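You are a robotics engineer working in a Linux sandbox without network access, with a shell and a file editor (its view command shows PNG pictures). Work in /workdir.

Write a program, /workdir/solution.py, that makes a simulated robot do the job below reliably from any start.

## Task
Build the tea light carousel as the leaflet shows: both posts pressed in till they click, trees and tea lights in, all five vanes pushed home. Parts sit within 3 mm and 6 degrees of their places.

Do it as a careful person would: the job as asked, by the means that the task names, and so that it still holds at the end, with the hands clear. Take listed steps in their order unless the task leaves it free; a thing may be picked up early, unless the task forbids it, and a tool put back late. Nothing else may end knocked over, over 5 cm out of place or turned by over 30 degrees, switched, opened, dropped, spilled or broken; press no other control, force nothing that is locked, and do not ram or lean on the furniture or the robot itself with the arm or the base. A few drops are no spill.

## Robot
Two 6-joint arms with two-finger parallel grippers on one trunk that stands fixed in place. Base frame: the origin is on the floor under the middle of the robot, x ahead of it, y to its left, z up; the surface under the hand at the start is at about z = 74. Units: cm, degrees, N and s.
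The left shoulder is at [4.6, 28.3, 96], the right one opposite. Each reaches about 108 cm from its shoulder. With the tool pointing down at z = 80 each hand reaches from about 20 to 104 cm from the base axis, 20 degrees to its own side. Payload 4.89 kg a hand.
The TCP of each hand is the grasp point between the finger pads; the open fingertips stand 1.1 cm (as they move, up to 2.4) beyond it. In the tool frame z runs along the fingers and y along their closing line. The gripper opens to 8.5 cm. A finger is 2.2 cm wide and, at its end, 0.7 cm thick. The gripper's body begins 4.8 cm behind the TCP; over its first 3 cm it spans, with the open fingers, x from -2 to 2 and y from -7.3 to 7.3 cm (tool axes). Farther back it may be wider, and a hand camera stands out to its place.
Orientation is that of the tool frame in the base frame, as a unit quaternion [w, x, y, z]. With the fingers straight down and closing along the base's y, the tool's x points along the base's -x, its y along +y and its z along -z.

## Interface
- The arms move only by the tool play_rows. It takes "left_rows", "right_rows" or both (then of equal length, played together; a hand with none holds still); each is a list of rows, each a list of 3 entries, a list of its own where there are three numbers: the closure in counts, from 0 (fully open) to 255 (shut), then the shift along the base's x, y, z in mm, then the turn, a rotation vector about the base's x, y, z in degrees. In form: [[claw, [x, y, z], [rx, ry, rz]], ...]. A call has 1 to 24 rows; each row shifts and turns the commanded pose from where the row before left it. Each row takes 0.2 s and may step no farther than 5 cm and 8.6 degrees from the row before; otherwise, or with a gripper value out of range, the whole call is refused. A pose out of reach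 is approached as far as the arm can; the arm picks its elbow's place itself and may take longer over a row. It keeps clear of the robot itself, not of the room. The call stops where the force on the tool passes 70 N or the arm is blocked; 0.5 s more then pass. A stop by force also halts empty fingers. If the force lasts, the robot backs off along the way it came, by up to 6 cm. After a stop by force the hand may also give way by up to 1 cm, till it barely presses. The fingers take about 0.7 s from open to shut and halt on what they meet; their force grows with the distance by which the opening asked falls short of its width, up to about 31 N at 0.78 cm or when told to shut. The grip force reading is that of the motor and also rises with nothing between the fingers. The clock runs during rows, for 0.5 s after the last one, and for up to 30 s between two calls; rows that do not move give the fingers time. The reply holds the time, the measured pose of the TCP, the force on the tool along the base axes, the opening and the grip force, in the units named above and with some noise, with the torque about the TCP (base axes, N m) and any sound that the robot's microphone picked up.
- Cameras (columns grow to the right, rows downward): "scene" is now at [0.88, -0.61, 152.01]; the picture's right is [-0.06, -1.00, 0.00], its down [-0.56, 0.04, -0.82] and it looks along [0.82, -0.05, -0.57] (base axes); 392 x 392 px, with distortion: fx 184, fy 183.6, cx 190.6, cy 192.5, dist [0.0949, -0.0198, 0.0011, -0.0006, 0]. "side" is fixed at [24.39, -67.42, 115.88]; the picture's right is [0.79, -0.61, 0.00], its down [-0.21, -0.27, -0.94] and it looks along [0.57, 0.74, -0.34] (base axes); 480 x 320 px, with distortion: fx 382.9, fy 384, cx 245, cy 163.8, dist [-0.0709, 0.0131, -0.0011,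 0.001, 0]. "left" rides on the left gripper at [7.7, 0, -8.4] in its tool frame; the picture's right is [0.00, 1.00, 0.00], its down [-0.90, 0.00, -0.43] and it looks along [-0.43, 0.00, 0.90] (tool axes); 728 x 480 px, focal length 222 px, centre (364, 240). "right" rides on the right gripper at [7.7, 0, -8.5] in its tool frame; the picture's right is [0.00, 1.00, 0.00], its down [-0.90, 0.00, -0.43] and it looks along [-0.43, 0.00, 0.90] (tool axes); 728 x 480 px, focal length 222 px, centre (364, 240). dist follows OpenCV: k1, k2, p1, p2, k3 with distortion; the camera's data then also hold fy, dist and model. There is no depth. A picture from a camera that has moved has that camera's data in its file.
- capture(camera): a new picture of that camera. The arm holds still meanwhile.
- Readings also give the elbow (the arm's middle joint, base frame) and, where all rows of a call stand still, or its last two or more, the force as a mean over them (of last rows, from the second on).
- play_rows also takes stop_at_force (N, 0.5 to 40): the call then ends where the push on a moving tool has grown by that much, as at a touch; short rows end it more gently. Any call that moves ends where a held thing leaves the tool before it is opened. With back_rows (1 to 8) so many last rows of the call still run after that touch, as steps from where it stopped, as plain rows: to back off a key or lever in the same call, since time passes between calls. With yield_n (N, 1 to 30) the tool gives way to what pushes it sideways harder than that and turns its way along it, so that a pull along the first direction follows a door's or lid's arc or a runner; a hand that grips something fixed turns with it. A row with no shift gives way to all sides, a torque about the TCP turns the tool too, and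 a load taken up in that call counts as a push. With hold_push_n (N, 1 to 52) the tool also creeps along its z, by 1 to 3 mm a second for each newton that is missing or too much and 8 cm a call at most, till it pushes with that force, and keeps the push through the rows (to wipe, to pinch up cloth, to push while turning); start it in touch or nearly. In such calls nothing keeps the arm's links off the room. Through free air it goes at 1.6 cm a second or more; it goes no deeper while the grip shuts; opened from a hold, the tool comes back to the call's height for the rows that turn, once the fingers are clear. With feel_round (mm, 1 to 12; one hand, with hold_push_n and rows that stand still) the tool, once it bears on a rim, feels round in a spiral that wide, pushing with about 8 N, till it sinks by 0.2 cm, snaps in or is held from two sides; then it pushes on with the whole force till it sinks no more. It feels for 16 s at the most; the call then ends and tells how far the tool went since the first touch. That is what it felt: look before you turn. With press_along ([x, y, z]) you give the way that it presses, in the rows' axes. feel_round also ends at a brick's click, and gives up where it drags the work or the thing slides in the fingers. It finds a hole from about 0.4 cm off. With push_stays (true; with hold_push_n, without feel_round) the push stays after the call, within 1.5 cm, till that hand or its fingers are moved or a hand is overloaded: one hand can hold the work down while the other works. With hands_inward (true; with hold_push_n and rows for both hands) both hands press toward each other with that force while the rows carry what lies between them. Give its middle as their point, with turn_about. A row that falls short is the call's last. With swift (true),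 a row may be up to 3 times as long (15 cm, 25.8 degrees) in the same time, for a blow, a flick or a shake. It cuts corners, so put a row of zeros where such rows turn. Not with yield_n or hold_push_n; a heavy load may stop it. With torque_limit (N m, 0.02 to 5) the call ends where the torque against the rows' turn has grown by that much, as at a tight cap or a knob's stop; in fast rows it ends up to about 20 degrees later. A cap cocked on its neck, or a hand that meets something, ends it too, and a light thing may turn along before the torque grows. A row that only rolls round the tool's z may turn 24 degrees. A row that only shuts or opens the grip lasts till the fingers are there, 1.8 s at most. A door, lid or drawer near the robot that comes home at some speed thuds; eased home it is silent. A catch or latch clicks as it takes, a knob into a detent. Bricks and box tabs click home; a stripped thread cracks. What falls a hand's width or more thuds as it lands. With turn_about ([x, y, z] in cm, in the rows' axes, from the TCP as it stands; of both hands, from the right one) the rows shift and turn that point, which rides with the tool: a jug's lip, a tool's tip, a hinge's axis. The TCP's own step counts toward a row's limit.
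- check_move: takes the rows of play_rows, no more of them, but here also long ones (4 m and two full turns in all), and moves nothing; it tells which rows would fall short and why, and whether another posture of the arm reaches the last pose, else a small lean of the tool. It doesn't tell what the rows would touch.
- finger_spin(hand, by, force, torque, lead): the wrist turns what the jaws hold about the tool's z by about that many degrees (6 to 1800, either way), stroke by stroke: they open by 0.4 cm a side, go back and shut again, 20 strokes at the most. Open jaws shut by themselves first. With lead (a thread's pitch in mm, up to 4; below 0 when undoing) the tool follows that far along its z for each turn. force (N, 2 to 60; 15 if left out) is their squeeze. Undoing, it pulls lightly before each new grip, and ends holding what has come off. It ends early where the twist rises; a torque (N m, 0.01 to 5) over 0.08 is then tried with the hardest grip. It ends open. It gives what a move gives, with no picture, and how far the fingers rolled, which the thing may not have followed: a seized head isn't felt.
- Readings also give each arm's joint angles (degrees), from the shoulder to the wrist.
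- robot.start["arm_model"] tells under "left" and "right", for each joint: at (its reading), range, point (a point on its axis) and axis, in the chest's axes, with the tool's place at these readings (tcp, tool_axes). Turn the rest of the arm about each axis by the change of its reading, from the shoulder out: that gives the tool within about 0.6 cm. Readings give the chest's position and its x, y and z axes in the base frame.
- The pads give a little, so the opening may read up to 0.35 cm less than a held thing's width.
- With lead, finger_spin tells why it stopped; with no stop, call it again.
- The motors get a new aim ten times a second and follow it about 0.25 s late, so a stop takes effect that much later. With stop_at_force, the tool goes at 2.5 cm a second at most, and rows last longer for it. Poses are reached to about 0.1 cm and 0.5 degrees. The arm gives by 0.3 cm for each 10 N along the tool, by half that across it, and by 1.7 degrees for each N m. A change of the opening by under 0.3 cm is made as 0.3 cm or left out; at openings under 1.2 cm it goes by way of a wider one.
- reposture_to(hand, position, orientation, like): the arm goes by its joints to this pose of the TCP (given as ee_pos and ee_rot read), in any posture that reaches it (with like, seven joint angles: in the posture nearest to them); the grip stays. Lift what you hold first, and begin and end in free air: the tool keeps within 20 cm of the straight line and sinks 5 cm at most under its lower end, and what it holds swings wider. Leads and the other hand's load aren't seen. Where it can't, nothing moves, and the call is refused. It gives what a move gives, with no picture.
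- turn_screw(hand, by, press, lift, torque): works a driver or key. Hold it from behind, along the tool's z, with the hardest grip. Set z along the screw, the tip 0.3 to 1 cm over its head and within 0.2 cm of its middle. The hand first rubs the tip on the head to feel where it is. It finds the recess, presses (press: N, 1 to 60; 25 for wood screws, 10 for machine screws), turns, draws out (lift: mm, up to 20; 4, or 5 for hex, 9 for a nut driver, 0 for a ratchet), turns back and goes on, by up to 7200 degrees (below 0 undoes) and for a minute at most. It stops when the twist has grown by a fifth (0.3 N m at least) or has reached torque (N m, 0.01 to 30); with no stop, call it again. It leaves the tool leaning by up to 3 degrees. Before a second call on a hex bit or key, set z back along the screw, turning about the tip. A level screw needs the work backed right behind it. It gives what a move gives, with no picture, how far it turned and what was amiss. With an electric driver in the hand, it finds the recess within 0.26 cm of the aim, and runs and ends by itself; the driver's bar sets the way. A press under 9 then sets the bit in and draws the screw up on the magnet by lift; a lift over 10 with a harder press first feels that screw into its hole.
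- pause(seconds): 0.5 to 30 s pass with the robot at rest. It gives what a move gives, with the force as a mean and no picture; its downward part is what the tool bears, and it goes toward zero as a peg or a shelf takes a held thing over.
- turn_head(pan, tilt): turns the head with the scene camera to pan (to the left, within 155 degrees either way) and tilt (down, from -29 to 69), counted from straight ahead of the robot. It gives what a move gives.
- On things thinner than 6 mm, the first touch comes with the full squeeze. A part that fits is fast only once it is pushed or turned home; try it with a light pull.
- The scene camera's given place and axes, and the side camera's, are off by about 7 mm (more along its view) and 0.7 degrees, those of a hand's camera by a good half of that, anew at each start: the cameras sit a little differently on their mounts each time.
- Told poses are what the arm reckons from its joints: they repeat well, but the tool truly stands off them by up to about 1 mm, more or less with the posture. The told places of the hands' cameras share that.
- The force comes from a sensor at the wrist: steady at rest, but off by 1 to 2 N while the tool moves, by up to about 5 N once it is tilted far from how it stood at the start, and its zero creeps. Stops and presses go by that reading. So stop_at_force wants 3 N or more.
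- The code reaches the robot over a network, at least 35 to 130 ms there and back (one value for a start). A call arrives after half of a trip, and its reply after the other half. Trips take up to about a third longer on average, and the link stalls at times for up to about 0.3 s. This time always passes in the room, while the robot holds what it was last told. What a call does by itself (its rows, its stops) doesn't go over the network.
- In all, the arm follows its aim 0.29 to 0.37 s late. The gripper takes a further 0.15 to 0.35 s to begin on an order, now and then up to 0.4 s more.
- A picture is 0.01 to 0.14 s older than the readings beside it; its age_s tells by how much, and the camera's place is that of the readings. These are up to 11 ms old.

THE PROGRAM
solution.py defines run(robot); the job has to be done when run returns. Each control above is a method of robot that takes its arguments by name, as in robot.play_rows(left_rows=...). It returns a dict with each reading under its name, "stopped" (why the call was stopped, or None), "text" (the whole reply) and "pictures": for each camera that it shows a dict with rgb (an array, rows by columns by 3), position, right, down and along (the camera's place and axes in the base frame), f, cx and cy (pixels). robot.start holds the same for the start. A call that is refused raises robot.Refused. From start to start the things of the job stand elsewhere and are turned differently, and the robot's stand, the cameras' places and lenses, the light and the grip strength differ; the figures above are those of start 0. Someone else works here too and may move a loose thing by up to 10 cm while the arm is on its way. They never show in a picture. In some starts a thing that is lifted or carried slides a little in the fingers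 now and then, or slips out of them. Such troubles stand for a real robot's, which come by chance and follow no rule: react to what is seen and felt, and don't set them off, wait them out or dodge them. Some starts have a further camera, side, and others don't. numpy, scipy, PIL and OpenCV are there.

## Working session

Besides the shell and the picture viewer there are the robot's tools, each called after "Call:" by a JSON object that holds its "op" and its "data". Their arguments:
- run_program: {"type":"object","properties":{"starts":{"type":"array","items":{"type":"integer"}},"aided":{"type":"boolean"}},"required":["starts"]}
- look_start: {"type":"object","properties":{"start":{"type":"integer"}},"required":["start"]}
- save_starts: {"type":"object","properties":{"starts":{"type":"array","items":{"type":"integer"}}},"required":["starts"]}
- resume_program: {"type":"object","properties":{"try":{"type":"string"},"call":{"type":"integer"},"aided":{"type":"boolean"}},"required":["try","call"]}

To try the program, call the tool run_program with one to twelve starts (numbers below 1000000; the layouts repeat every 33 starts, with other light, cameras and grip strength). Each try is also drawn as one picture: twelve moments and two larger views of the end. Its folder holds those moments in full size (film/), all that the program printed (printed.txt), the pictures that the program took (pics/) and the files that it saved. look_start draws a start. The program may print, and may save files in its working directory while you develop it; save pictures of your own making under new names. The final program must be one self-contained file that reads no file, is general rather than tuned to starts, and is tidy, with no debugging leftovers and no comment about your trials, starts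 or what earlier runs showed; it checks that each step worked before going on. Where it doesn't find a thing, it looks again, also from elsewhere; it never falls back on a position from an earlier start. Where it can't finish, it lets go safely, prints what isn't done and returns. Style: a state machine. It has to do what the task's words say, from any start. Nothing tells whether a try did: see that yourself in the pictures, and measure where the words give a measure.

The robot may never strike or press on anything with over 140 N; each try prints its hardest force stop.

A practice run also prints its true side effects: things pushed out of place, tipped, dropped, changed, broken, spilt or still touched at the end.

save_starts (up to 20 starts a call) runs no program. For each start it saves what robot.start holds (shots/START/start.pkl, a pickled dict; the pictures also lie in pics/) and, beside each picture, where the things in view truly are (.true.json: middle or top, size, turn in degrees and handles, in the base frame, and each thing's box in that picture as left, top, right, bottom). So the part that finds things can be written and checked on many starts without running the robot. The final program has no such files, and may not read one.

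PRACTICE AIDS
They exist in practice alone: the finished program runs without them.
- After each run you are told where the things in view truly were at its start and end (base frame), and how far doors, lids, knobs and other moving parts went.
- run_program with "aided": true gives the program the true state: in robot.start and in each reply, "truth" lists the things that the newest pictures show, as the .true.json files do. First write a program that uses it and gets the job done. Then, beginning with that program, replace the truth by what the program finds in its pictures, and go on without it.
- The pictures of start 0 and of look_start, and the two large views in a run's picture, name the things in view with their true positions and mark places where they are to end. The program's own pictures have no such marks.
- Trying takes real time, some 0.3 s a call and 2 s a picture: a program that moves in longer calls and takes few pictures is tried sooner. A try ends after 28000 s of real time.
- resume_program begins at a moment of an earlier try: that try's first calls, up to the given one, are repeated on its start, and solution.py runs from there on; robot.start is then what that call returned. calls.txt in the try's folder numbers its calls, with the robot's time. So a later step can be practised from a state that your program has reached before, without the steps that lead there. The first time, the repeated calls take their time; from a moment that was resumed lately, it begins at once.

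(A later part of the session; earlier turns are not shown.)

```bash
cd /workdir/src; sed -n 520,800p h_job.py; cat z_debug.py
```

```text
        if not hold.least < arm.width < hold.width + 0.35:
            self.let_go()
            raise Setback(f"the fingers did not close on the {part.kind} as they should")
        arm.held = part
        arm.in_hand = arm.as_gripped = shifted(inverse(plan.grasp), carry(inverse(arm.pose), grasp[:3, 3]) * [1, 0, 1])
        if seat.part:
            self.spin = np.eye(4)
            return State.TURN_HUB
        near_seat = seat.bearer and np.linalg.norm(part.middle - carry(seat.goal, part.centre)) < 2.5
        way = (seat.depth + HOVER) * seat.way_out if near_seat else 2.5 * UP
        arm.slide(shifted(arm.aim, way), 0.5)
        self.weigh_up_grip(arm.picture())
        return State.TRANSPORT

    def transport(self):
        arm, seat = self.arm, self.seat
        spins = HOLDS[seat.kind].spins
        spins = spins[::len(spins) // seat.symmetry]
        grasps = spins @ inverse(arm.in_hand)
        rolls = arm.kinematics.solve(seat.goal @ grasps)[0][:, 5] - arm.kinematics.solve(arm.aim)[0][5]
        costs = delivery_strain(arm, self.part, grasps, seat, give=0.25) + np.abs(rolls) / 200
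        for index in np.argsort(costs)[:min(4, np.isfinite(costs).sum())]:
            self.spin = spins[index]
            if arm.travel(self.tool_at(seat.depth + HOVER + 1.5)):
                return State.ALIGN
        raise Setback(f"there is no clear way for the {seat.kind}")

    def align(self):
        arm, seat = self.arm, self.seat
        arm.slide(self.tool_at(seat.depth + HOVER), 0.5)
        view = arm.picture()
        self.weigh_up_grip(view)
        if seat.bearer and seat.kind != "hub":
            shift = 0.1 if self.misses and seat.kind != "vane" else 0.03
            seat.bearer.move(self.aimed)
            parts = [seat.bearer.part] if seat.kind == "vane" else seat.bearer.body()
            if self.refit(seat.bearer, parts, [view], leeway((shift, shift, 0.008), 0.15, 0.5), sigmas=WIDE[2:]) < 0.3:
                raise Setback(f"the {seat.bearer.kind} is not where it was")
        return State.FIND_SLOT if seat.bearer is self.hub else State.INSERT

    def insert(self):
        arm, seat = self.arm, self.seat
        closing = self.tool_at(0)[:3, 1]
        nudges = (PEG_NUDGES + arm.bias) @ [np.cross(closing, seat.way_out), closing]
        if seat.kind == "tree" and seat.bearer:    # the hole moves outward as the turntable tips under the push
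            nudges += 0.07 * yawed(seat.bearing)[:3, 0]
        hover, lead_in, beyond = (shifted(self.tool_at(gap), nudges[self.misses]) for gap in (seat.depth + HOVER, seat.depth + LEAD_IN, -1.2))
        arm.clicked = False
        if arm.arrive(line(arm.aim, hover, 0.5) + line(hover, lead_in, 0.4), touch=4.0):
            if seat.kind in DELICATE:
                arm.probe(beyond, 0.1, arm.force)
            else:
                arm.feel(beyond, 0.15, 4.0)
        short, before = self.shortfall(), np.inf
        allowed = SHORTFALLS.get(seat.kind, 0.3) + kept_off(seat.kind, inverse(arm.in_hand)) / 2
        while allowed < short < before - 0.1 and seat.kind not in ("tree", *DELICATE):    # it may only have grazed the rim
            arm.feel(beyond, 0.15, 9.0 if short < seat.depth - 0.25 else 4.0)
            short, before = self.shortfall(), short
        if not seat.bearer:
            return State.RELEASE
        if short < allowed:
            arm.bias += 0.7 * PEG_NUDGES[self.misses]
            return State.PRESS if seat.kind == "post" else State.RELEASE
        if short > seat.depth + 0.35:    # the part is farther from the camera than it seemed to be
            sight = (self.part.pose - arm.pose @ arm.eye.mount)[:3, 3]
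            arm.as_gripped = inverse(arm.pose) @ shifted(self.part.pose, sight * (seat.depth - short) / (sight @ seat.way_out))
        arm.slide(shifted(arm.aim, (max(seat.depth - short, 0) + HOVER) * seat.way_out), 0.4)
        self.misses += 1
        if self.misses == len(nudges):
            raise Setback(f"the {seat.kind} does not go in")
        return State.ALIGN

    def press(self):
        arm = self.arm
        for pose in line(arm.aim, shifted(arm.aim, -1.8 * self.seat.way_out), 0.2):
            if not arm.clicked:
                arm.play([pose], still=2)
        return State.RELEASE

    def find_slot(self):
        arm, seat = self.arm, self.seat
        height, aside, bottom = TAB_SWEEPS[self.misses]
        rise = HUB_RADIUS * max(np.radians(HUB_LEAN) - seat.way_out[2], 0) * (bottom < 0)    # of the slot, as the hub leans from the push
        self.aim_tab((height + rise) * UP + aside * np.cross(UP, seat.way_out))
        hover, lead_in = (self.tool_at(seat.depth + gap) for gap in (HOVER, LEAD_IN))
        if not arm.arrive(line(arm.aim, hover, 0.5) + line(hover, lead_in, 0.4), touch=4.0):
            return State.WITHDRAW
        self.unloaded, rim = arm.force, None
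        for _ in range(MAX_STEPS):
            depth, (push, across) = seat.depth - self.shortfall(), self.load_on_tab()
            if depth > (0.62 if rim is None else min(rim + 0.17, 0.83)) or across @ UP > 2.2:
                return State.EASE_IN
            if push > LIGHT_PUSH:
                rim, height = depth, height - 0.06
                if height < bottom:
                    break
                self.step_tab(-0.04 * (push > 1.8), -0.06 * UP)
                continue
            if rim is None and depth < 0.05:    # still in free air, so the arm's own error can be trimmed
                arm.aim = blend(arm.aim, arm.pose, 0.5)
            self.step_tab(TAB_STEP)
        return State.WITHDRAW

    def ease_in(self):
        binds = 0
        for _ in range(MAX_STEPS):
            short, (push, across) = self.shortfall(), self.load_on_tab()
            if short < -1.0:    # the tab has passed the hub by
                break
            if push < LIGHT_PUSH:
                self.step_tab(TAB_STEP)
                continue
            if binds == MAX_BINDS or (short < 0.3 and np.linalg.norm(across) < 1.2):
                return State.TURN_HUB if short < 0.3 else State.WITHDRAW
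            binds += 1
            give = min(0.06 * np.linalg.norm(across), 0.12)
            if give < 0.05:
                self.level_hub(0.35)
            self.step_tab(-0.04 * (push > 1.8), give * unit(across))
        return State.WITHDRAW

    def withdraw(self):
        arm, seat = self.arm, self.seat
        clear = shifted(arm.aim, max(seat.depth + LEAD_IN - self.shortfall(), 0) * seat.way_out)
        arm.arrive(line(arm.aim, clear, 0.08) + line(clear, shifted(clear, (HOVER - LEAD_IN) * seat.way_out), 0.3))
        self.misses += 1
        if self.misses == len(TAB_SWEEPS):
            raise Setback("the vane does not go in")
        return State.AIM_ANEW

    def aim_anew(self):
        if not self.measure_seat():
            raise Setback("the hub is not where it was")
        return State.TRANSPORT

    def turn_hub(self):
        arm, seat, hub = self.arm, self.seat, self.hub
        seat.part, seat.home, self.part.pose = self.part, True, seat.goal
        self.level_hub()
        turns = np.arange(-99, 100, 3)
        hubs = np.array([hub.part.pose @ yawed(angle) for angle in turns])
        tools = hubs @ seat.place @ inverse(arm.in_hand)
        steps = np.array([backed(tools, by) for by in (0, APPROACH)])
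        blocked = turns[np.isinf(strain(arm, steps, HOLDS["vane"].width + SLACK, hub.load())) & (turns != 0)]
        limits = blocked[blocked < 0].max(initial=-102) + 3, blocked[blocked > 0].min(initial=102) - 3
        wishes = [wrap(SLOT_BEARING - slot.bearing) for slot in hub.borne if not slot.home]
        wishes = wishes or [wrap(bearing - seat.bearing) for bearing in LAST_BEARINGS]
        angle = np.clip(min(wishes, key=lambda wish: abs(wish - np.clip(wish, *limits))), *limits)
        poses = line(arm.aim, self.tool_at(0), 0.2, 1.5)
        for pose in line(hub.part.pose, hub.part.pose @ yawed(angle), 1.0, 3.0):
            hub.move(pose)
            poses.append(self.tool_at(0))
        arm.play(poses, still=2)
        arm.probe(self.tool_at(-0.9), 0.12, arm.force)
        arm.play(line(arm.aim, shifted(arm.pose, 0.33 * seat.way_out), 0.1))
        return State.RELEASE

    def release(self):
        self.let_go()
        if not self.seat.bearer:
            self.setbacks += 1
            return State.CHOOSE
        return State.CHECK

    def check(self):
        seat = self.seat
        seat.part, self.part.pose = self.part, seat.rest
        seat.home = seat.kind == "post" and self.arm.clicked
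        if not seat.home and not self.verify(seat):
            raise Setback(f"the {seat.kind} is not in its place")
        if seat.kind == "post" and not self.arm.clicked and not seat.pushes:
            return State.PRESS_ON_TOP
        fitted = len(self.base.load())
        self.setbacks = 0 if fitted > self.record else self.setbacks + 1
        self.record = max(self.record, fitted)
        jolted = seat.kind == "vane" and self.misses and not all(slot.part for slot in self.hub.borne)
        return State.GAUGE if jolted else State.CHOOSE

    def press_on_top(self):
        start, arm = self.get_ready(self.pushes_on(self.seat)).tool, self.arm
        arm.clicked = False
        for force in (20.0, 30.0, 40.0):
            if not arm.clicked:
                arm.feel(shifted(start, -6.0 * UP), 0.25, force)
        arm.slide(start)
        if not arm.clicked:
            print("the post took a full push without a click")
        self.seat.pushes += 1
        return State.CHECK

    def push_home(self):
        seat, balls = self.seat, gripper_balls(0)
        start = self.get_ready(self.pushes_on(seat)).tool
        arm, goal = self.arm, shifted(start, -4.6 * seat.way_out)
        poses = line(arm.aim, goal, 0.1)
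        gaps = np.array([seat.part.clearance(carry(pose, balls[:, :3]), balls[:, 3]).min() for pose in poses])
        arm.slide(poses[np.argmax(gaps < 0.4)], 0.4)
        rest, limit = arm.force, LIGHT_PUSH + 0.3 * min(seat.pushes - 1, 3)
        arm.probe(goal, 0.08, rest)
        rise = seat.goal[:3, :3] @ (0, 0.6, 0.4)    # a sagging vane jams in its slot till its tip is raised
        arm.play(line(arm.aim, shifted(arm.aim, rise + 0.04 * seat.way_out), 0.12), still=2)
        arm.probe(shifted(goal, rise), 0.08, rest, limit)
        arm.play(line(arm.aim, shifted(arm.aim, 0.7 * seat.way_out), 0.08))
        arm.arrive(line(arm.aim, start, 0.5) + line(start, shifted(start, APPROACH * UP), 1.0))
        return State.GAUGE

    def gauge(self):
        fitted = len(self.base.load())
        self.gauge_vanes()
        if len(self.base.load()) < fitted:
            raise Setback("a fitted part has come off")
        return State.FINISH if all(seat.home for seat in self.seats) else State.CHOOSE

    # ----------------------------------------------------------------------- the end, and setbacks

    def inspect(self):
        views = self.arm.look(carry(self.base.part.pose, circle(4.0, 2.5, 4)), 24.0, skip=[self.base.part], slant=55.0)
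        if not self.locate(self.base, views):
            return State.SURVEY
        for seat in self.seats:
            if seat.part and seat.kind == "turntable":
                self.locate(seat, views)
            elif seat.part and seat.kind in ("tree", "light") and not self.sits_home(seat, views)[0]:
                self.verify(seat)
        if self.hub.part:
            self.gauge_vanes()
        if not all(seat.part for seat in self.seats):
            return State.SURVEY
        return State.FINISH if all(seat.home for seat in self.seats) else State.CHOOSE

    def recover(self):
        arm = self.arm
        if not self.calibrated:
            return State.FIND_BOARD if self.setbacks < MAX_SETBACKS else State.FINISH
        if arm.held and self.seat.part is arm.held:
            return State.RELEASE
        if arm.held:
            grasps = HOLDS[self.part.kind].spins @ inverse(arm.in_hand)
            places = [place for place in resting_places(self.room, self.part) if np.isfinite(delivery_strain(arm, self.part, grasps, place)).any()]
            if not places:
                return State.FINISH
            self.seat, self.misses = places[(self.setbacks - 1) % len(places)], 0
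            return State.TRANSPORT
        if self.setbacks >= MAX_SETBACKS:
            return State.FINISH
        return State.INSPECT if self.seats[2].part and self.setbacks == 1 else State.SURVEY

    def after_drop(self):
        part, seat = self.part, self.seat
        part.pose = self.arm.pose @ self.arm.in_hand
        self.let_go()
        if seat.bearer and seat.misfit(part.pose)[0] < seat.depth + HOVER + 0.5:
            return State.CHECK
        self.forget(part)
        return State.RECOVER

    def finish(self):
        undone = [seat.kind for seat in self.seats[1:] if not seat.home]
        print("not fitted: " + ", ".join(undone) if undone else "the carousel is built")
        arm = self.arm
        if arm.held:
            middle = carry(arm.aim @ arm.in_hand, arm.held.centre)
            for spot in roomy_spots(self.room, arm.held):
                if arm.travel(shifted(arm.aim, spot + 12 * UP - middle)):
                    break
            arm.feel(shifted(arm.aim, -25 * UP), 0.3, 4.0)
            self.let_go()
        arm.park()
        return State.DONE


def run(robot):
    Job(robot).run()


# ---- development wrapper
import pickle, time, os, traceback
np.set_printoptions(suppress=True, linewidth=200, precision=2)
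RESUME = None
STOP = 8
LOG = open('log.txt', 'w'); DBG = dict(n=0, truth=[], views=[], fits=[], t0=time.time(), sim=0)
def note(*a): print(*a, file=LOG, flush=True)
class Spy:
    def __init__(s, r): s.r = r; s.Refused = r.Refused; s.start = r.start
    def play_rows(s, **k):
        o = s.r.play_rows(**k); DBG['n'] += 1; DBG['sim'] = o['time']; h = 'left' if 'left_rows' in k else 'right'
        ex = [l for l in o['text'].split('\n') if not l.startswith(('time', 'left', 'right', 'chest', 'head'))]
        if o['stopped'] or ex or DBG.get('v'): note('    #%d' % DBG['n'], h[0], len(k[h + '_rows']), o[h + '_ee_pos'], o.get(h + '_mean force', o[h + '_force']), 'w', o[h + '_width'], (o['stopped'] or '')[:60], ' | '.join(ex)[:100] if not o['stopped'] else '')
        return o
    def capture(s, **k):
        o = s.r.capture(**k); DBG['n'] += 1; DBG['truth'] = o.get('truth') or []; return o
_pic = Arm.picture
def _picture(s):
    v = _pic(s); v.n = DBG['n']; v.hand = s.hand; cv2.imwrite('v%03d.png' % v.n, v.rgb[:, :, ::-1].astype(np.uint8)); return v
Arm.picture = _picture
_play = Arm.play
def _p(s, poses, still=0, touch=None):
    poses = list(poses); q0 = s.kinematics.solve(s.aim)[0]; r = _play(s, poses, still, touch)
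    if poses and r and not touch and DBG['state'] not in ('PRESS',):
        d, a = apart(poses[-1], s.pose)
        if d > 0.3 or a > 1.5:
            q, m = s.kinematics.solve(np.array(poses)); note('    #%d OFF %.2f %.1f' % (DBG['n'], d, a), len(poses), 'from', q0.round(), 'want', poses[-1][:3, 3], q[-1].round(), 'm%.1f' % m.min(), 'got', s.pose[:3, 3], s.kinematics.solve(s.pose)[0].round(), s.reading[s.hand + '_joint angles'], [l for l in s.reading['text'].split('\n') if 'allow' in l or 'short' in l])
    return r
Arm.play = _p
def true_of(kind, p):
    c = [t for t in DBG['truth'] if kind in t['name'].split()[-1]]
    if not c: return ''
    t = min(c, key=lambda t: np.linalg.norm(p - t['centre'])); return 'true %s t%s y%s' % (np.array(t['centre']), t.get('tilt'), t.get('yaw'))
def plain(sh): return [(m.kind, m.pose.copy()) for m in sh.members] if isinstance(sh, Group) else [(next(k for k in SHAPES if SHAPES[k] is sh), np.eye(4))]
_fit = fit; _settle = settle; _best = best_fit; depth = [0]
def rec(tag, sh, guess, views, others, res, prior=None):
    if depth[0] or not views: return
    m = plain(sh); th = Thing(m[0][0], res[0] @ m[0][1]); g = Thing(m[0][0], guess @ m[0][1])
    DBG['fits'].append(dict(tag=tag, state=DBG['state'], members=m, guess=guess, prior=prior, pose=res[0], support=res[1], others=[(o.kind, o.pose.copy()) for o in others], views=[(v.n, v.hand, v.tool, v.eye.mount.copy(), v.width, v.f, v.centre, v.eye.cast) for v in views], truth=DBG['truth']))
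    note('   f%d %s %s%s v%s s%.2f %s t%.1f y%.0f d%s r%.1f' % (len(DBG['fits']) - 1, tag, th.kind, '+%d' % (len(m) - 1) if len(m) > 1 else '', [v.n for v in views], res[1], th.middle, th.tilt, heading(th.pose[:3, 0]), th.middle - g.middle, apart(th.pose, g.pose)[1]), true_of(th.kind, th.middle))
def nested(f, *a):
    depth[0] += 1
    try: return f(*a)
    finally: depth[0] -= 1
def fit(sh, guess, views, prior, sigmas=FINE, others=(), start=None):
    r = nested(_fit, sh, guess, views, prior, sigmas, others, start)
    if start is None: rec('fit', sh, guess, views, others, r, prior)
    return r
_weigh = Job.weigh_up_grip
def _w(s, v):
    a = s.arm.in_hand; _weigh(s, v); d = apart(a @ frame(None, s.part.centre), s.arm.in_hand @ frame(None, s.part.centre))
    if d[0] > 0.2 or d[1] > 3: note('   SLIP %.2f %.1f' % d, s.part.middle, 't%.1f' % s.part.tilt, true_of(s.part.kind, s.part.middle))
Job.weigh_up_grip = _w
_step = Job.step_tab
def _s(s, inward, across=0 * UP):
    v = DBG['v']; DBG['v'] = False; _step(s, inward, across); DBG['v'] = v
    p, a = s.load_on_tab(); w = s.seat.way_out; side = np.cross(UP, w); up = np.cross(w, side)
    tab = (s.arm.pose @ DBG['in0'] - DBG['goal0'])[:3, 3]
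    note('    T#%d d%.2f z%.2f s%.2f F(%.1f %.1f %.1f)' % (DBG['n'], s.seat.depth - s.shortfall(), tab @ up, tab @ side, p, a @ side, a @ up))
Job.step_tab = _s
def best_fit(sh, guesses, views, prior, sigmas, others):
    r = nested(_best, sh, guesses, views, prior, sigmas, others); rec('best', sh, min(guesses, key=lambda g: apart(g, r[0])[1]), views, others, r, prior); return r
def settle(kind, rough, views, others):
    r = nested(_settle, kind, rough, views, others)
    if DBG['state'] != 'IDENTIFY' or r[1] > 0.4: rec('settle', SHAPES[kind], rough, views, others, r)
    return r
def snapshot(j):
    P = j.room.parts; r = j.room
    return dict(room=(r.table, r.table_edge, r.board.pose, r.clutter_corner), parts=[(p.kind, p.pose.copy()) for p in P], seats=[(P.index(s.part) if s.part in P else None, s.home) for s in j.seats], arms=[(a.eye.mount, a.eye.cast, a.claw, a.aim) for a in j.arms], arm=j.arms.index(j.arm))
def restore(j, folder, call):
    D = pickle.load(open('/workdir/runs/%s/dbg.pkl' % folder, 'rb')); d = D['snaps'][call]; r = j.room
    r.table, r.table_edge, b, r.clutter_corner = d['room']; r.board = Thing('board', b); r.clutter = D['clutter'].astype(np.float32); r.parts = [Thing(k, frame(Rotation.from_matrix(T[:3, :3]).as_matrix(), T[:3, 3])) for k, T in d['parts']]
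    for s, (i, h) in zip(j.seats, d['seats']): s.part = None if i is None else r.parts[i]; s.home = h
    for a, x in zip(j.arms, d['arms']): a.eye.mount, a.eye.cast, a.claw, a.aim = x
    j.record = len(j.base.load())
    j.arm = j.arms[d['arm']]; j.calibrated = True; DBG['n'] = call
def run(robot):
    spy = Spy(robot); state = State.FIND_BOARD; snaps = {}
    resumed = robot.start.get('time', 9) > 1
    if resumed:
        spy.start = dict(pickle.load(open('/workdir/runs/%s/dbg.pkl' % RESUME[0], 'rb'))['start'], **robot.start); spy.start.update({k: v for k, v in robot.pause(seconds=0.5).items()})
    j = Job(spy)
    if resumed: restore(j, *RESUME); DBG['n'] += 1; state = State.CHOOSE
    try:
        while state is not State.DONE:
            DBG['state'] = state.name; DBG['v'] = state.name in ('INSERT', 'FIND_SLOT', 'EASE_IN', 'WITHDRAW', 'PRESS', 'TURN_HUB', 'PRESS_ON_TOP', 'PUSH_HOME')
            if state is State.CHOOSE: snaps[DBG['n']] = snapshot(j)
            note('#%d %s sim%.0f real%.0f' % (DBG['n'], state.name, DBG['sim'], time.time() - DBG['t0']))
            if state is State.FIND_SLOT: DBG['in0'], DBG['goal0'] = j.arm.in_hand.copy(), j.seat.goal
            n = j.setbacks; last = state; state = j.step(state)
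            if j.setbacks > n: note('  !!! SETBACK in', last.name, j.setbacks)
            if last is State.CHOOSE and j.plan: note('   plan', j.arm.hand, j.part.kind, j.part.middle, '->', j.seat.goal[:3, 3], 'cost %.1f pitch %.0f' % (j.plan.cost, angle_between(j.plan.grasp[:3, 2], -UP)))
            if last is State.ALIGN and state in (State.INSERT, State.FIND_SLOT): note('   target', j.tool_at(j.seat.depth)[:3, 3], 'way', j.seat.way_out)
            if last in (State.INSERT, State.WITHDRAW) and state in (State.ALIGN, State.AIM_ANEW): note('  !!! MISS', j.part.kind); print('miss', j.part.kind, end='; ')
            if j.setbacks > STOP or time.time() - DBG['t0'] > 6000: print('too long'); break
    except Exception:
        print(traceback.format_exc()[-700:]); note(traceback.format_exc())
    print('calls %d sim %.0f real %.0f' % (DBG['n'], DBG['sim'], time.time() - DBG['t0']))
    pickle.dump(dict(snaps=snaps, fits=DBG['fits'], clutter=j.room.clutter.astype(np.float16), start={k: v for k, v in spy.start.items() if k != 'pictures'}), open('dbg.pkl', 'wb'))
```

```bash
cd /workdir/src; cat g_plan.py e_room.py
```

```text
# --------------------------------------------------------------------------- grasps and seats

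SLACK = 1.1                # how much wider than the part the fingers open
APPROACH = 4.0             # the last stretch to a part, along the fingers
HOVER = 1.0                # how far before its seat a part is lined up
CUP_SQUEEZE = 0.38         # a tea light's thin cup gets only this much, for about 8 N
VANE_GRIP = 5.9            # from the end of the tab
SIDE_PLAY = {"light": 0.2, "hub": 0.4, "vane": 0.3}


def from_above(pitch, low):
    """A grip on an upright part with the pads' lowest corner at height low, just before the axis."""
    before = np.interp(pitch, [0, 20, 45], [PAD_HALF, 0.4, 0.3])
    return from_aside(pitch, low, 2 * PAD_HALF * np.cos(np.radians(pitch)) - before, abs(pitch - 25) / 40)


def from_aside(pitch, low, beyond, cost):
    """A grip with the pads' lowest corner at height low and their other corner that far beyond the axis."""
    c, s = np.cos(np.radians(pitch)), np.sin(np.radians(pitch))
    return pitch, (beyond - PAD_HALF * c, 0, low + PAD_HALF * s), cost


def by_edges(pitch, depth, cost):
    """A grip on a vane's straight edges with the pads' lowest corner that far below its middle plane."""
    return pitch, (VANE_GRIP, 0, PAD_HALF * abs(np.sin(np.radians(pitch))) - depth), cost


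class Hold:
    """The grips that suit a kind of part, as tool poses (grip, side, 4, 4) in its frame.

    A grip is given as the tool's pitch, the place of the fingertips and a cost.
    """

    def __init__(self, kind, width, sides, grips):
        self.width, self.spins = width, np.array([yawed(360 / sides * side) for side in range(sides)])
        self.closed = width - CUP_SQUEEZE if kind == "light" else 0.0
        self.least = max(width - 0.55, self.closed + 0.1)
        balls = gripper_balls(width + SLACK)
        poses, costs = [], []
        for pitch, tip, cost in grips:
            for roll in (0, 180):
                R = tool_turn(0, pitch, roll)
                pose = frame(R, np.array(tip) - fingertip(width) * R[:, 2])
                if np.min(SHAPES[kind].distance(carry(pose, balls[:, :3])) - balls[:, 3]) > 0.2:
                    poses.append(pose)
                    costs.append(cost + roll / 180 * (5.0 if kind == "vane" else 0.7))
        self.poses, self.costs = self.spins @ np.array(poses)[:, None], np.array(costs)[:, None]


HOLDS = {kind: Hold(kind, *rest) for kind, *rest in [
    ("turntable", 2.15, 30, [from_above(pitch, DISC + 0.25) for pitch in (0, 15, 30, 45)]),
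    ("tree", 2.2, 30, [from_above(pitch, TREE_PEG + 0.18) for pitch in (0, 15, 30, 45)]
     + [from_aside(pitch, low, beyond, 1.5 + 6 * (0.95 - beyond))
        for pitch, low in ((54, 0.42), (60, 0.46), (66, 0.5)) for beyond in (0.71, 0.79, 0.87, 0.95)]
     + [from_aside(pitch, 0.1, beyond, 3 * (0.75 - beyond)) for pitch in (75, 87, 99, 111) for beyond in (0.45, 0.75)]),
    ("light", 3.8, 30, [from_above(pitch, 0.7) for pitch in (0, 15, 30, 45)]),
    ("post", 1.4, 30, [from_aside(pitch, low, beyond, abs(pitch - 45) / 30 + 1.5 * (1.5 - beyond))
                       for pitch in (30, 45, 60, 75, 90) for low in (6.5, 9.0) for beyond in (1.5, 0.65)]),
    ("bridge", 2.6, 2, [from_above(pitch, 0.15) for pitch in (0, 10, 20, 30, 40)]),
    ("spindle", 1.0, 30, [from_aside(pitch, 11.2, beyond, abs(pitch - 55) / 30 + 1.5 * (1.4 - beyond))
                          for pitch in (30, 42, 55, 68, 85) for beyond in (1.4, 0.44)]),
    ("hub", 5.2, 30, [from_above(pitch, 0.3) for pitch in (0, 15, 30, 45)]),
    ("vane", 3.6, 1, [by_edges(pitch, 0.55 + abs(pitch) / 150, abs(pitch - 6) / 12) for pitch in (-12, 0, 6, 12, 18, 24)]
     + [by_edges(0, 0.3, 2.0), by_edges(0, 0.12, 4.0)])]}


def kept_off(kind, grasps):
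    """By how much the fingertips, landing on the turntable, keep a tree from going all the way in."""
    tips = grasps[..., 2, 3] + fingertip(HOLDS[kind].width) * grasps[..., 2, 2] - PAD_HALF * np.abs(grasps[..., 2, 0])
    return np.maximum(TREE_PEG - tips, 0) * (kind == "tree")


def backed(tool, by):
    """Tool poses drawn back along the fingers."""
    return tool @ frame(None, (0, 0, -by))


def strain(arm, tools, width, skip, give=0.0):
    """How tight the worst of a series (step, ..., 4, 4) of tool poses is in reach and room; infinite where it fails."""
    cost = np.full(tools.shape[1:-2], np.inf)
    within = arm.kinematics.solve(tools)[1].min(0) > 0.3 - give
    if within.any():
        _, reach, gaps = arm.judge(tools[:, within], width, skip)
        tight = 3 * np.exp(-reach / 2) + np.exp(-gaps / 0.4).sum(0)
        cost[within] = np.where(gaps.min(0) > -0.05 - give, tight, np.inf).max(0)
    return cost


def delivery_strain(arm, part, grasps, seat, give=0.0):
    """The strain of taking a part to its seat with these grasps, letting go and drawing back."""
    width, short = HOLDS[part.kind].width, kept_off(part.kind, grasps) * (seat.depth > 0)
    grasps = shifted(grasps, (short + 0.1 * (short > 0))[..., None] * UP)
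    tools = np.array([stop @ grasps for stop in seat.stops()])
    leaving = np.array([backed(tools[-1], by) for by in (0, APPROACH / 2, APPROACH)])
    cost = np.maximum(strain(arm, tools, width, [part], give), strain(arm, leaving, width + SLACK, [part], give))
    return np.where(short < 0.4 + give / 2, cost, np.inf)


class Plan:
    """The best grasp by which an arm can take a part to a seat or, without one, just hold it."""

    def __init__(self, arm, part, seat=None):
        self.arm, self.part, self.seat, self.cost = arm, part, seat, np.inf
        hold = HOLDS[part.kind]
        ends = [part.pose] + [part.pose @ END_FOR_END] * (part.kind == "spindle" and part.tilt > 45)
        takings = [hold.costs + arm.room.bump_cost(pose @ hold.poses)
                   + strain(arm, np.array([backed(pose @ hold.poses, by) for by in (0, APPROACH / 2, APPROACH)]), hold.width + SLACK, [part])
                   for pose in ends]
        if np.isinf(takings).all():
            return
        delivery = delivery_strain(arm, part, hold.poses, seat) if seat else np.zeros(hold.poses.shape[:2])
        last_roll = arm.kinematics.solve((seat.goal if seat else part.pose) @ hold.poses)[0][..., 5]
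        for pose, taking in zip(ends, takings):
            first_roll = arm.kinematics.solve(pose @ hold.poses)[0][..., 5]
            for spin in range(0, len(hold.spins), len(hold.spins) // seat.symmetry) if seat else [0]:
                costs = taking + np.roll(delivery, -spin, 1) + np.abs(first_roll - np.roll(last_roll, -spin, 1)) / 200
                if costs.min() < self.cost:
                    self.cost, self.pose = costs.min(), pose
                    self.grasp = hold.poses[np.unravel_index(costs.argmin(), costs.shape)]


def cheapest(plans):
    """The best of some plans, or None if none of them works."""
    best = min(plans, key=lambda plan: plan.cost, default=None)
    return best if best and np.isfinite(best.cost) else None


class Push:
    """The best pose from which an arm's shut fingertips, starting at a spot, can push a part the given way.

    A vane jams in its slot unless it is pushed along its middle, so it is met with one edge of the fingers.
    A part that slides along the ground is met with their lowest corners.
    """

    TURNS = np.array([tool_turn(yaw, pitch, roll) for pitch in (0, 10, 20, 30, 45, 60)
                      for yaw in range(-90, 91, 30) for roll in range(-80, 100, 20)])
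    CORNERS = gripper_balls(0)[:8, :3][np.abs(gripper_balls(0)[:8, 1]) > 0]

    def __init__(self, arm, part, spot, way, by_edge=False):
        self.arm, self.part, self.way = arm, part, way
        ways = unit(way) @ self.TURNS
        costs = 6 * np.abs(np.arccos(ways[:, 2]) - np.arccos(-UP @ unit(way))) + np.interp(self.TURNS[:, 2, 2], [-1, -0.86, -0.5], [0, 0.14, 3])
        contacts = np.tile(fingertip(0) * UP, (len(ways), 1))
        if by_edge:
            contacts = self.CORNERS[np.argmax(ways @ self.CORNERS.T, 1)] - 1.1 * UP
            costs += np.abs(np.degrees(np.arctan2(np.abs(ways[:, 1]), np.abs(ways[:, 0]))) - 35) ** 2 / 150
        elif not way[2]:
            heights = self.TURNS[:, 2] @ self.CORNERS.T
            lowest = heights < heights.min(1, keepdims=True) + 0.05
            contacts = lowest @ self.CORNERS / lowest.sum(1, keepdims=True)
            costs += 8 * np.abs(ways[:, 0] * ways[:, 1])
        tools = np.array([frame(R, spot - R @ contact) for R, contact in zip(self.TURNS, contacts)])
        costs += np.maximum(strain(arm, np.array([tools, shifted(tools, APPROACH * UP)]), 0.0, []),
                            strain(arm, shifted(tools, way)[None], 0.0, [part]))
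        costs += np.abs(arm.kinematics.solve(tools)[0][:, 5] - arm.kinematics.solve(arm.aim)[0][5]) / 200
        self.cost, self.tool = costs.min(), tools[costs.argmin()]


def shoves(room, part):
    """Where the shut fingertips can start, and their way from there, to slide a part to more room; the best first."""
    centres, radii = carry(part.pose, part.shape.balls[:, :3]), part.shape.balls[:, 3]
    ways = np.array(circle(3.0, 0, 12) + circle(6.0, 0, 12))
    askew = np.abs(ways[:, 0] * ways[:, 1]) / np.sum(ways ** 2, 1)
    ways = carry(yawed(heading(part.pose[:3, part.half.argmax()])), ways)
    gaps = room.gaps(centres + np.linspace(0, 1, 9)[:, None, None, None] * ways[:, None], radii, [part])
    before, after = (np.abs(carry(inverse(room.board.pose), part.middle + by)[..., :2]) for by in (0, ways))
    free = np.all(gaps > np.minimum(gaps[:, :1], 0) - 0.15, (0, 1)) & np.all(after <= np.maximum(before, MAT_HALF - 2), 1)
    gains = np.minimum((room.elbow_room(centres + ways[:, None], part) - radii).min(1), FAR) - 4 * askew
    height = np.min(centres[:, 2] - radii) + min(0.4, 0.7 * part.half.min())
    for way in ways[free][np.argsort(-gains[free])]:
        along, across = np.array([unit(way), np.cross(UP, unit(way))]) @ (centres - part.middle).T
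        spot = part.middle + (np.min((along - radii)[np.abs(across) < radii + PAD_HALF]) - 1.6) * unit(way)
        yield np.array([*spot[:2], height]), way + 0.7 * unit(way)


class Seat:
    """The place of one part in the frame of the part that bears it, and how deep it goes in there.

    A part in a tight seat is fitted to the pictures as one with its bearer.
    """

    def __init__(self, kind, bearer, place, depth, symmetry=30, tight=False):
        self.kind, self.bearer, self.place, self.depth = kind, bearer, place, depth
        self.symmetry, self.tight = symmetry, tight
        self.part, self.home, self.pushes = None, False, 0
        self.borne = []
        if bearer:
            bearer.borne.append(self)

    @property
    def goal(self):
        return self.bearer.part.pose @ self.place

    @property
    def rest(self):
        """The pose of the part once it is let go."""
        return self.goal @ VANE_SAG if self.kind == "vane" else self.goal

    @property
    def way_out(self):
        return self.goal[:3, 0 if self.kind == "vane" else 2]

    @property
    def bearing(self):
        """The heading at which the seat lies from its bearer's axis."""
        return heading((self.goal - self.bearer.part.pose)[:3, 3])

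    @property
    def standout(self):
        """How far the part stands out of the seat."""
        return self.way_out @ (self.part.pose - self.goal)[:3, 3]

    def drawn(self, by):
        return shifted(self.goal, by * self.way_out)

    def stops(self):
        return [self.drawn(by) for by in (self.depth + HOVER + 1.5, self.depth, 0)]

    def load(self):
        """The part in this seat with all that it bears."""
        return [self.part] + [part for seat in self.borne if seat.part for part in seat.load()]

    def body(self):
        return [self.part] + [seat.part for seat in self.borne if seat.part and seat.tight]

    def vacate(self):
        self.part, self.home, self.pushes = None, False, 0
        for seat in self.borne:
            seat.vacate()

    def move(self, pose):
        change = pose @ inverse(self.part.pose)
        for part in self.load():
            part.pose = change @ part.pose

    def misfit(self, pose):
        """By how many cm and degrees a part at this pose is off the seat."""
        middle = Thing(self.kind, pose).centre
        off = carry(pose, middle) - carry(self.rest, middle)
        along = off @ self.way_out
        across = np.linalg.norm(off - along * self.way_out) - SIDE_PLAY.get(self.kind, 0.1)
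        return max(abs(along), across), angle_between(pose[:3, 2], self.rest[:3, 2])

    def holds(self, pose):
        distance, angle = self.misfit(pose)
        return distance < 0.28 and angle < 7.0


class RestingPlace:
    """A free spot on the mat where a part can be put down, to be taken up again in a better way."""

    depth, way_out, bearer, part = 0.0, UP, None, None

    def __init__(self, part, spot, yaw):
        lying = part.kind in ("post", "spindle") or (part.kind == "tree" and part.tilt > 45)
        R = turn([0, 0, yaw]) @ turn([0, LYING_TILT[part.kind] if lying else 0, 0])
        balls = part.shape.balls
        height = {"vane": 0.75, "post": 1.5, "spindle": 1.5}.get(part.kind, -np.min(balls[:, :3] @ R[2] - balls[:, 3]))
        self.goal = frame(R, spot - R @ part.centre * [1, 1, 0] + height * UP)
        self.kind, self.symmetry = part.kind, len(HOLDS[part.kind].spins)

    def drawn(self, by):
        return shifted(self.goal, by * UP)

    def stops(self):
        return [self.drawn(by) for by in (HOVER + 1.5, 0.1)]


def roomy_spots(room, part):
    """A few spots on the mat that have room for a part, nearest the robot's middle first."""
    grid = lattice(*(np.arange(3 - half, half - 2.9, 2.0) for half in MAT_HALF), [0.0])
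    spots = carry(room.board.pose, grid)
    spare = room.elbow_room(spots + 0.5 * UP, part) - np.linalg.norm(part.half)
    score = np.where(spare > 0.8, np.minimum(spare, 5.0) - np.linalg.norm(spots[:, :2], axis=1) / 10, -np.inf)
    for _ in range(5):
        if np.isfinite(score.max()):
            spot = spots[score.argmax()]
            score[np.linalg.norm(spots - spot, axis=1) < 7] = -np.inf
            yield spot


def resting_places(room, part):
    yaws = (180, 150, 210, 120, 240) if part.kind in LYING_TILT else (0,) if part.kind == "vane" else (90,)
    return (RestingPlace(part, spot, yaw) for spot in roomy_spots(room, part) for yaw in yaws)


def leaflet():
    """The seats in the leaflet's order, from the base up."""
    base = Seat("base", None, None, 0)
    turntable = Seat("turntable", base, yawed(90, BEARING_TOP * UP), PIN, symmetry=2)
    trees = [Seat("tree", turntable, frame(None, (x, 0, DISC - TREE_PEG)), TREE_PEG, tight=True) for x in (-TREE_SPAN, TREE_SPAN)]
    lights = [Seat("light", base, frame(None, (x, 0, CUP_FLOOR)), CUP_RIM) for x in (-CUP_SPAN, CUP_SPAN)]
    posts = [Seat("post", base, frame(None, (0, y, -POST_PEG)), POST_PEG, tight=True) for y in (-POST_SPAN, POST_SPAN)]
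    bridge_height = POST_SHOULDER - POST_PEG
    bridge = Seat("bridge", base, yawed(90, bridge_height * UP), POST_PEG, symmetry=2, tight=True)
    spindle = Seat("spindle", base, frame(None, SPINDLE_FOOT * UP), bridge_height + BRIDGE_THICKNESS - SPINDLE_FOOT)
    hub = Seat("hub", spindle, frame(None, (SPINDLE_LENGTH - HUB_BORE) * UP), HUB_BORE)
    vanes = [Seat("vane", hub, slot_frame(i) @ frame(None, (-SLOT_DEPTH, 0, 0)), SLOT_DEPTH, symmetry=1, tight=True) for i in range(5)]
    return [base, turntable, *trees, *lights, *posts, bridge, spindle, hub, *vanes]


# --------------------------------------------------------------------------- the room

TABLE_HEIGHT = 74.0
SIDE_ROOM = 68.0           # the arms stay within this distance of the board's middle, sideways
FAR = 4.0                  # gaps wider than this are all alike


def disc(radius):
    size = 2 * round(radius / Votes.STEP) + 1
    return cv2.getStructuringElement(cv2.MORPH_ELLIPSE, (size, size))


def tidied(mask, close, clear):
    """The mask with its gaps filled and its specks removed, up to the given radii."""
    mask = cv2.morphologyEx(mask.astype(np.uint8), cv2.MORPH_CLOSE, disc(close))
    return cv2.morphologyEx(mask, cv2.MORPH_OPEN, disc(clear)) > 0


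def nearest(views, spot):
    return sorted(views, key=lambda view: np.linalg.norm(view.pose[:3, 3] - spot))[:4]


class Room:
    """Where the table, the board, the kit's parts and the clutter round them are."""

    def __init__(self):
        self.table, self.table_edge = TABLE_HEIGHT, 0.0
        self.board = None
        self.parts = []
        self.phantoms = []    # what a close look has shown to be no part
        self.bumps = []       # grasps on the way to which the fingers met something
        self.clutter, self.clutter_corner = np.full((1, 1, 1), np.inf), np.zeros(3)

    @property
    def mat(self):
        return self.table + MAT_RISE

    def others(self, *parts):
        return [part for part in self.parts if part not in parts]

    def find_board(self, views):
        """Looks for a blue rectangle of the mat's size; tells whether there is one."""
        votes = Votes(views, (35, -90, self.mat), (125, 90, self.mat + 0.1), within=80.0)
        labels, count = ndimage.label(tidied(votes.level(self.mat)[BLUE] > 0.45, 1.2, 0.8))
        for label in range(1, count + 1):
            corners = cv2.boxPoints(cv2.minAreaRect(np.argwhere(labels == label).astype(np.float32))) * Votes.STEP
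            short, long = sorted((corners[1] - corners[0], corners[2] - corners[1]), key=np.linalg.norm)
            if np.all(np.abs(np.linalg.norm([short, long], axis=1) - 2 * MAT_HALF) < 4.0):
                self.board = Thing("board", yawed(wrap(heading(long) - 90, 180), votes.low + [*corners.mean(0), 0]))
                return True
        return False

    def votes_round_board(self, views, height, within):
        middle = self.board.pose[:3, 3]
        return Votes(views, middle - [28, 58, MAT_RISE], middle + [32, 58, height], within)

    def map_clutter(self, views):
        """Notes the table's near edge, the racks on the board and the bulky things beside it."""
        votes = self.votes_round_board(views, 3.0, 75.0)
        shape = votes.seen.shape
        ground = votes.places(np.arange(votes.seen.size).reshape(shape)[..., 0])
        local = carry(inverse(self.board.pose), ground)[..., :2]
        on_board = np.all(np.abs(local) < MAT_HALF + BOARD_RIM, -1)
        before = (np.abs(local[..., 1]) < MAT_HALF[1]) & (local[..., 0] < 0) & ~on_board
        bare = votes.level(self.table)[DULL] > 0.6
        rows = np.flatnonzero(before.sum(1) > 50)
        rows = rows[(bare & before).sum(1)[rows] > 0.45 * before.sum(1)[rows]]
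        self.table_edge = min(ground[rows, 0, 0].min(initial=np.inf), ground[on_board, 0].min()) - 0.5
        racks = tidied(votes.level(self.mat + RACK_RISE - 0.3)[BROWN] > 0.45, 1.2, 0.8) & on_board
        plain = np.maximum(*(votes.level(z)[[BLUE, DULL]].sum(0) for z in (self.table + 0.4, self.table + 2.4)))
        beside = ~on_board & (ground[..., 0] > self.table_edge + 8) & (votes.seen[..., 2] >= 3)
        heaps = tidied((plain < 0.25) & beside, 1.2, 2.8)
        heaps = ndimage.distance_transform_edt(ndimage.binary_fill_holes(heaps)) * Votes.STEP
        tops = np.where(heaps > 0, self.table + 2 + 2.5 * heaps, np.where(racks, self.mat + RACK_RISE, 0))
        solid = votes.low[2] + Votes.STEP * np.arange(80) < tops[..., None]
        self.clutter = ndimage.distance_transform_edt(~solid, Votes.STEP).astype(np.float32) - Votes.STEP / 2
        self.clutter_corner = votes.low

    def clutter_distance(self, points):
        cells = np.moveaxis((points - self.clutter_corner) / Votes.STEP, -1, 0)
        return ndimage.map_coordinates(self.clutter, cells, order=1, mode="constant", cval=99.0)

    def gaps(self, points, radii, skip=()):
        """How far sets of balls with centres (..., n, 3) stay from each obstacle, as an array (obstacle, ...)."""
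        ahead, above = self.table_edge - points[..., 0], points[..., 2] - self.table
        table = np.hypot(np.maximum(ahead, 0), np.maximum(above, 0)) + np.minimum(np.maximum(ahead, above), 0)
        gaps = [table - radii, self.clutter_distance(points) - radii]
        if self.board:
            gaps.append(SIDE_ROOM - np.abs(points[..., 1] - self.board.pose[1, 3]) - radii)
            gaps += [thing.clearance(points, radii, FAR) for thing in [self.board] + self.others(*skip)]
        return np.minimum([gap.min(-1) for gap in gaps], FAR)

    def bump_cost(self, tools):
        """The cost of grasps that are much like those that have failed."""
        alike = [(np.linalg.norm((tools - bump)[..., :3, 3], axis=-1) < 2.0) & (np.abs(tools[..., :3, 1] @ bump[:3, 1]) > 0.9) for bump in self.bumps]
        return np.take([0.0, 3.0, np.inf], sum(alike), mode="clip")

    def elbow_room(self, points, part):
        """How far points are from the clutter and from all parts but one."""
        return np.min([self.clutter_distance(points)] + [other.clearance(points, cap=20.0) for other in self.others(part)], 0)

    def settle(self, part, views):
        """Fits a loose part to the views, and gives the share of its edges that are seen."""
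        pose, support = settle(part.kind, part.pose, views, self.others(part))
        if part.kind == "spindle" and pose[2, 2] > 0.9 and pose[2, 3] < self.mat + 2.8:
            pose = shifted(pose, (self.mat - pose[2, 3]) * pose[:3, 2] / pose[2, 2])    # the rack hides its foot
        if part.kind in ("light", "hub") and 0.99 < pose[2, 2]:    # their lean is hard to see
            upright = frame(swing(pose[:3, 2], UP) @ pose[:3, :3], pose[:3, 3])
            upright, backing = fit(part.shape, upright, views, leeway(0.2, 0.03, 3.0), WIDE[2:], self.others(part))
            if backing > support - 0.06:
                pose, support = upright, backing
        middle = carry(pose, part.centre)
        if part.kind == "vane" and pose[2, 2] > 0.99 and abs(middle[2] - self.mat - part.half[2]) < 0.3:    # flat on the mat
            pose = yawed(heading(pose[:3, 0]), (*middle[:2], self.mat + part.half[2])) @ frame(None, -part.centre)
        part.pose = pose
        return support

    def could_hold(self, part, slack=0.0):
        """Whether a part can really be where it seems to be: borne by something, and not in the place of something else."""
        centres, radii = carry(part.pose, part.shape.balls[:, :3]), part.shape.balls[:, 3]
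        others = self.others(part)
        gaps = np.array([self.clutter_distance(centres) - radii] + [other.clearance(centres, radii) for other in others])
        heights = np.minimum(centres[:, 2] - radii - self.table, self.board.clearance(centres, radii))
        rise = heights.max() if part.kind == "spindle" else heights.min()
        if np.min(centres[:, 2] - radii) < self.table - 1.0 or (rise > 1.3 + slack and gaps.min() > 0.6 + slack):
            return False
        local = carry(inverse(self.board.pose), centres)
        on_rim = (np.abs(np.max(np.abs(local[:, :2]) - MAT_HALF, 1) - BOARD_RIM / 2) < 1.0) & (local[:, 2] < 0.9)
        if part.kind == "spindle" and on_rim.mean() > 0.8:    # the rim looks just like it
            return False
        if part.middle[0] < self.table_edge - 1 or self.clutter_distance(part.middle[None])[0] < -0.15:
            return False
        return not any(np.mean(gap < -0.55) > 0.25 or np.linalg.norm(other.middle - part.middle) < 1.2 for other, gap in zip(others, gaps[1:]))

    def identify(self, kind, count, votes, views):
        """Adds up to count parts of a kind, those that both colours and edges speak for, and gives them."""
        found, doubtful = [], []

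        def accept(part):
            if len(found) < count and self.could_hold(part):
                found.append(part)
                self.parts.append(part)

        for pose in votes.search(kind):
            if len(found) == count or len(doubtful) > 14:
                break
            part = Thing(kind, pose)
            if self.could_hold(part, slack=1.5):
                middle = part.middle
                support = self.settle(part, nearest(views, middle)) * (np.linalg.norm(part.middle - middle) < 3.5)
                support *= 0.8 ** sum(other.kind == kind and np.linalg.norm(other.middle - middle) < 2.5 for other in self.phantoms)
                if support > CERTAIN:
                    accept(part)
                else:
                    doubtful.append((support, part))
        for support, part in sorted(doubtful, key=lambda candidate: -candidate[0]):
            if support > RECOGNISED:
                accept(part)
        return found
```

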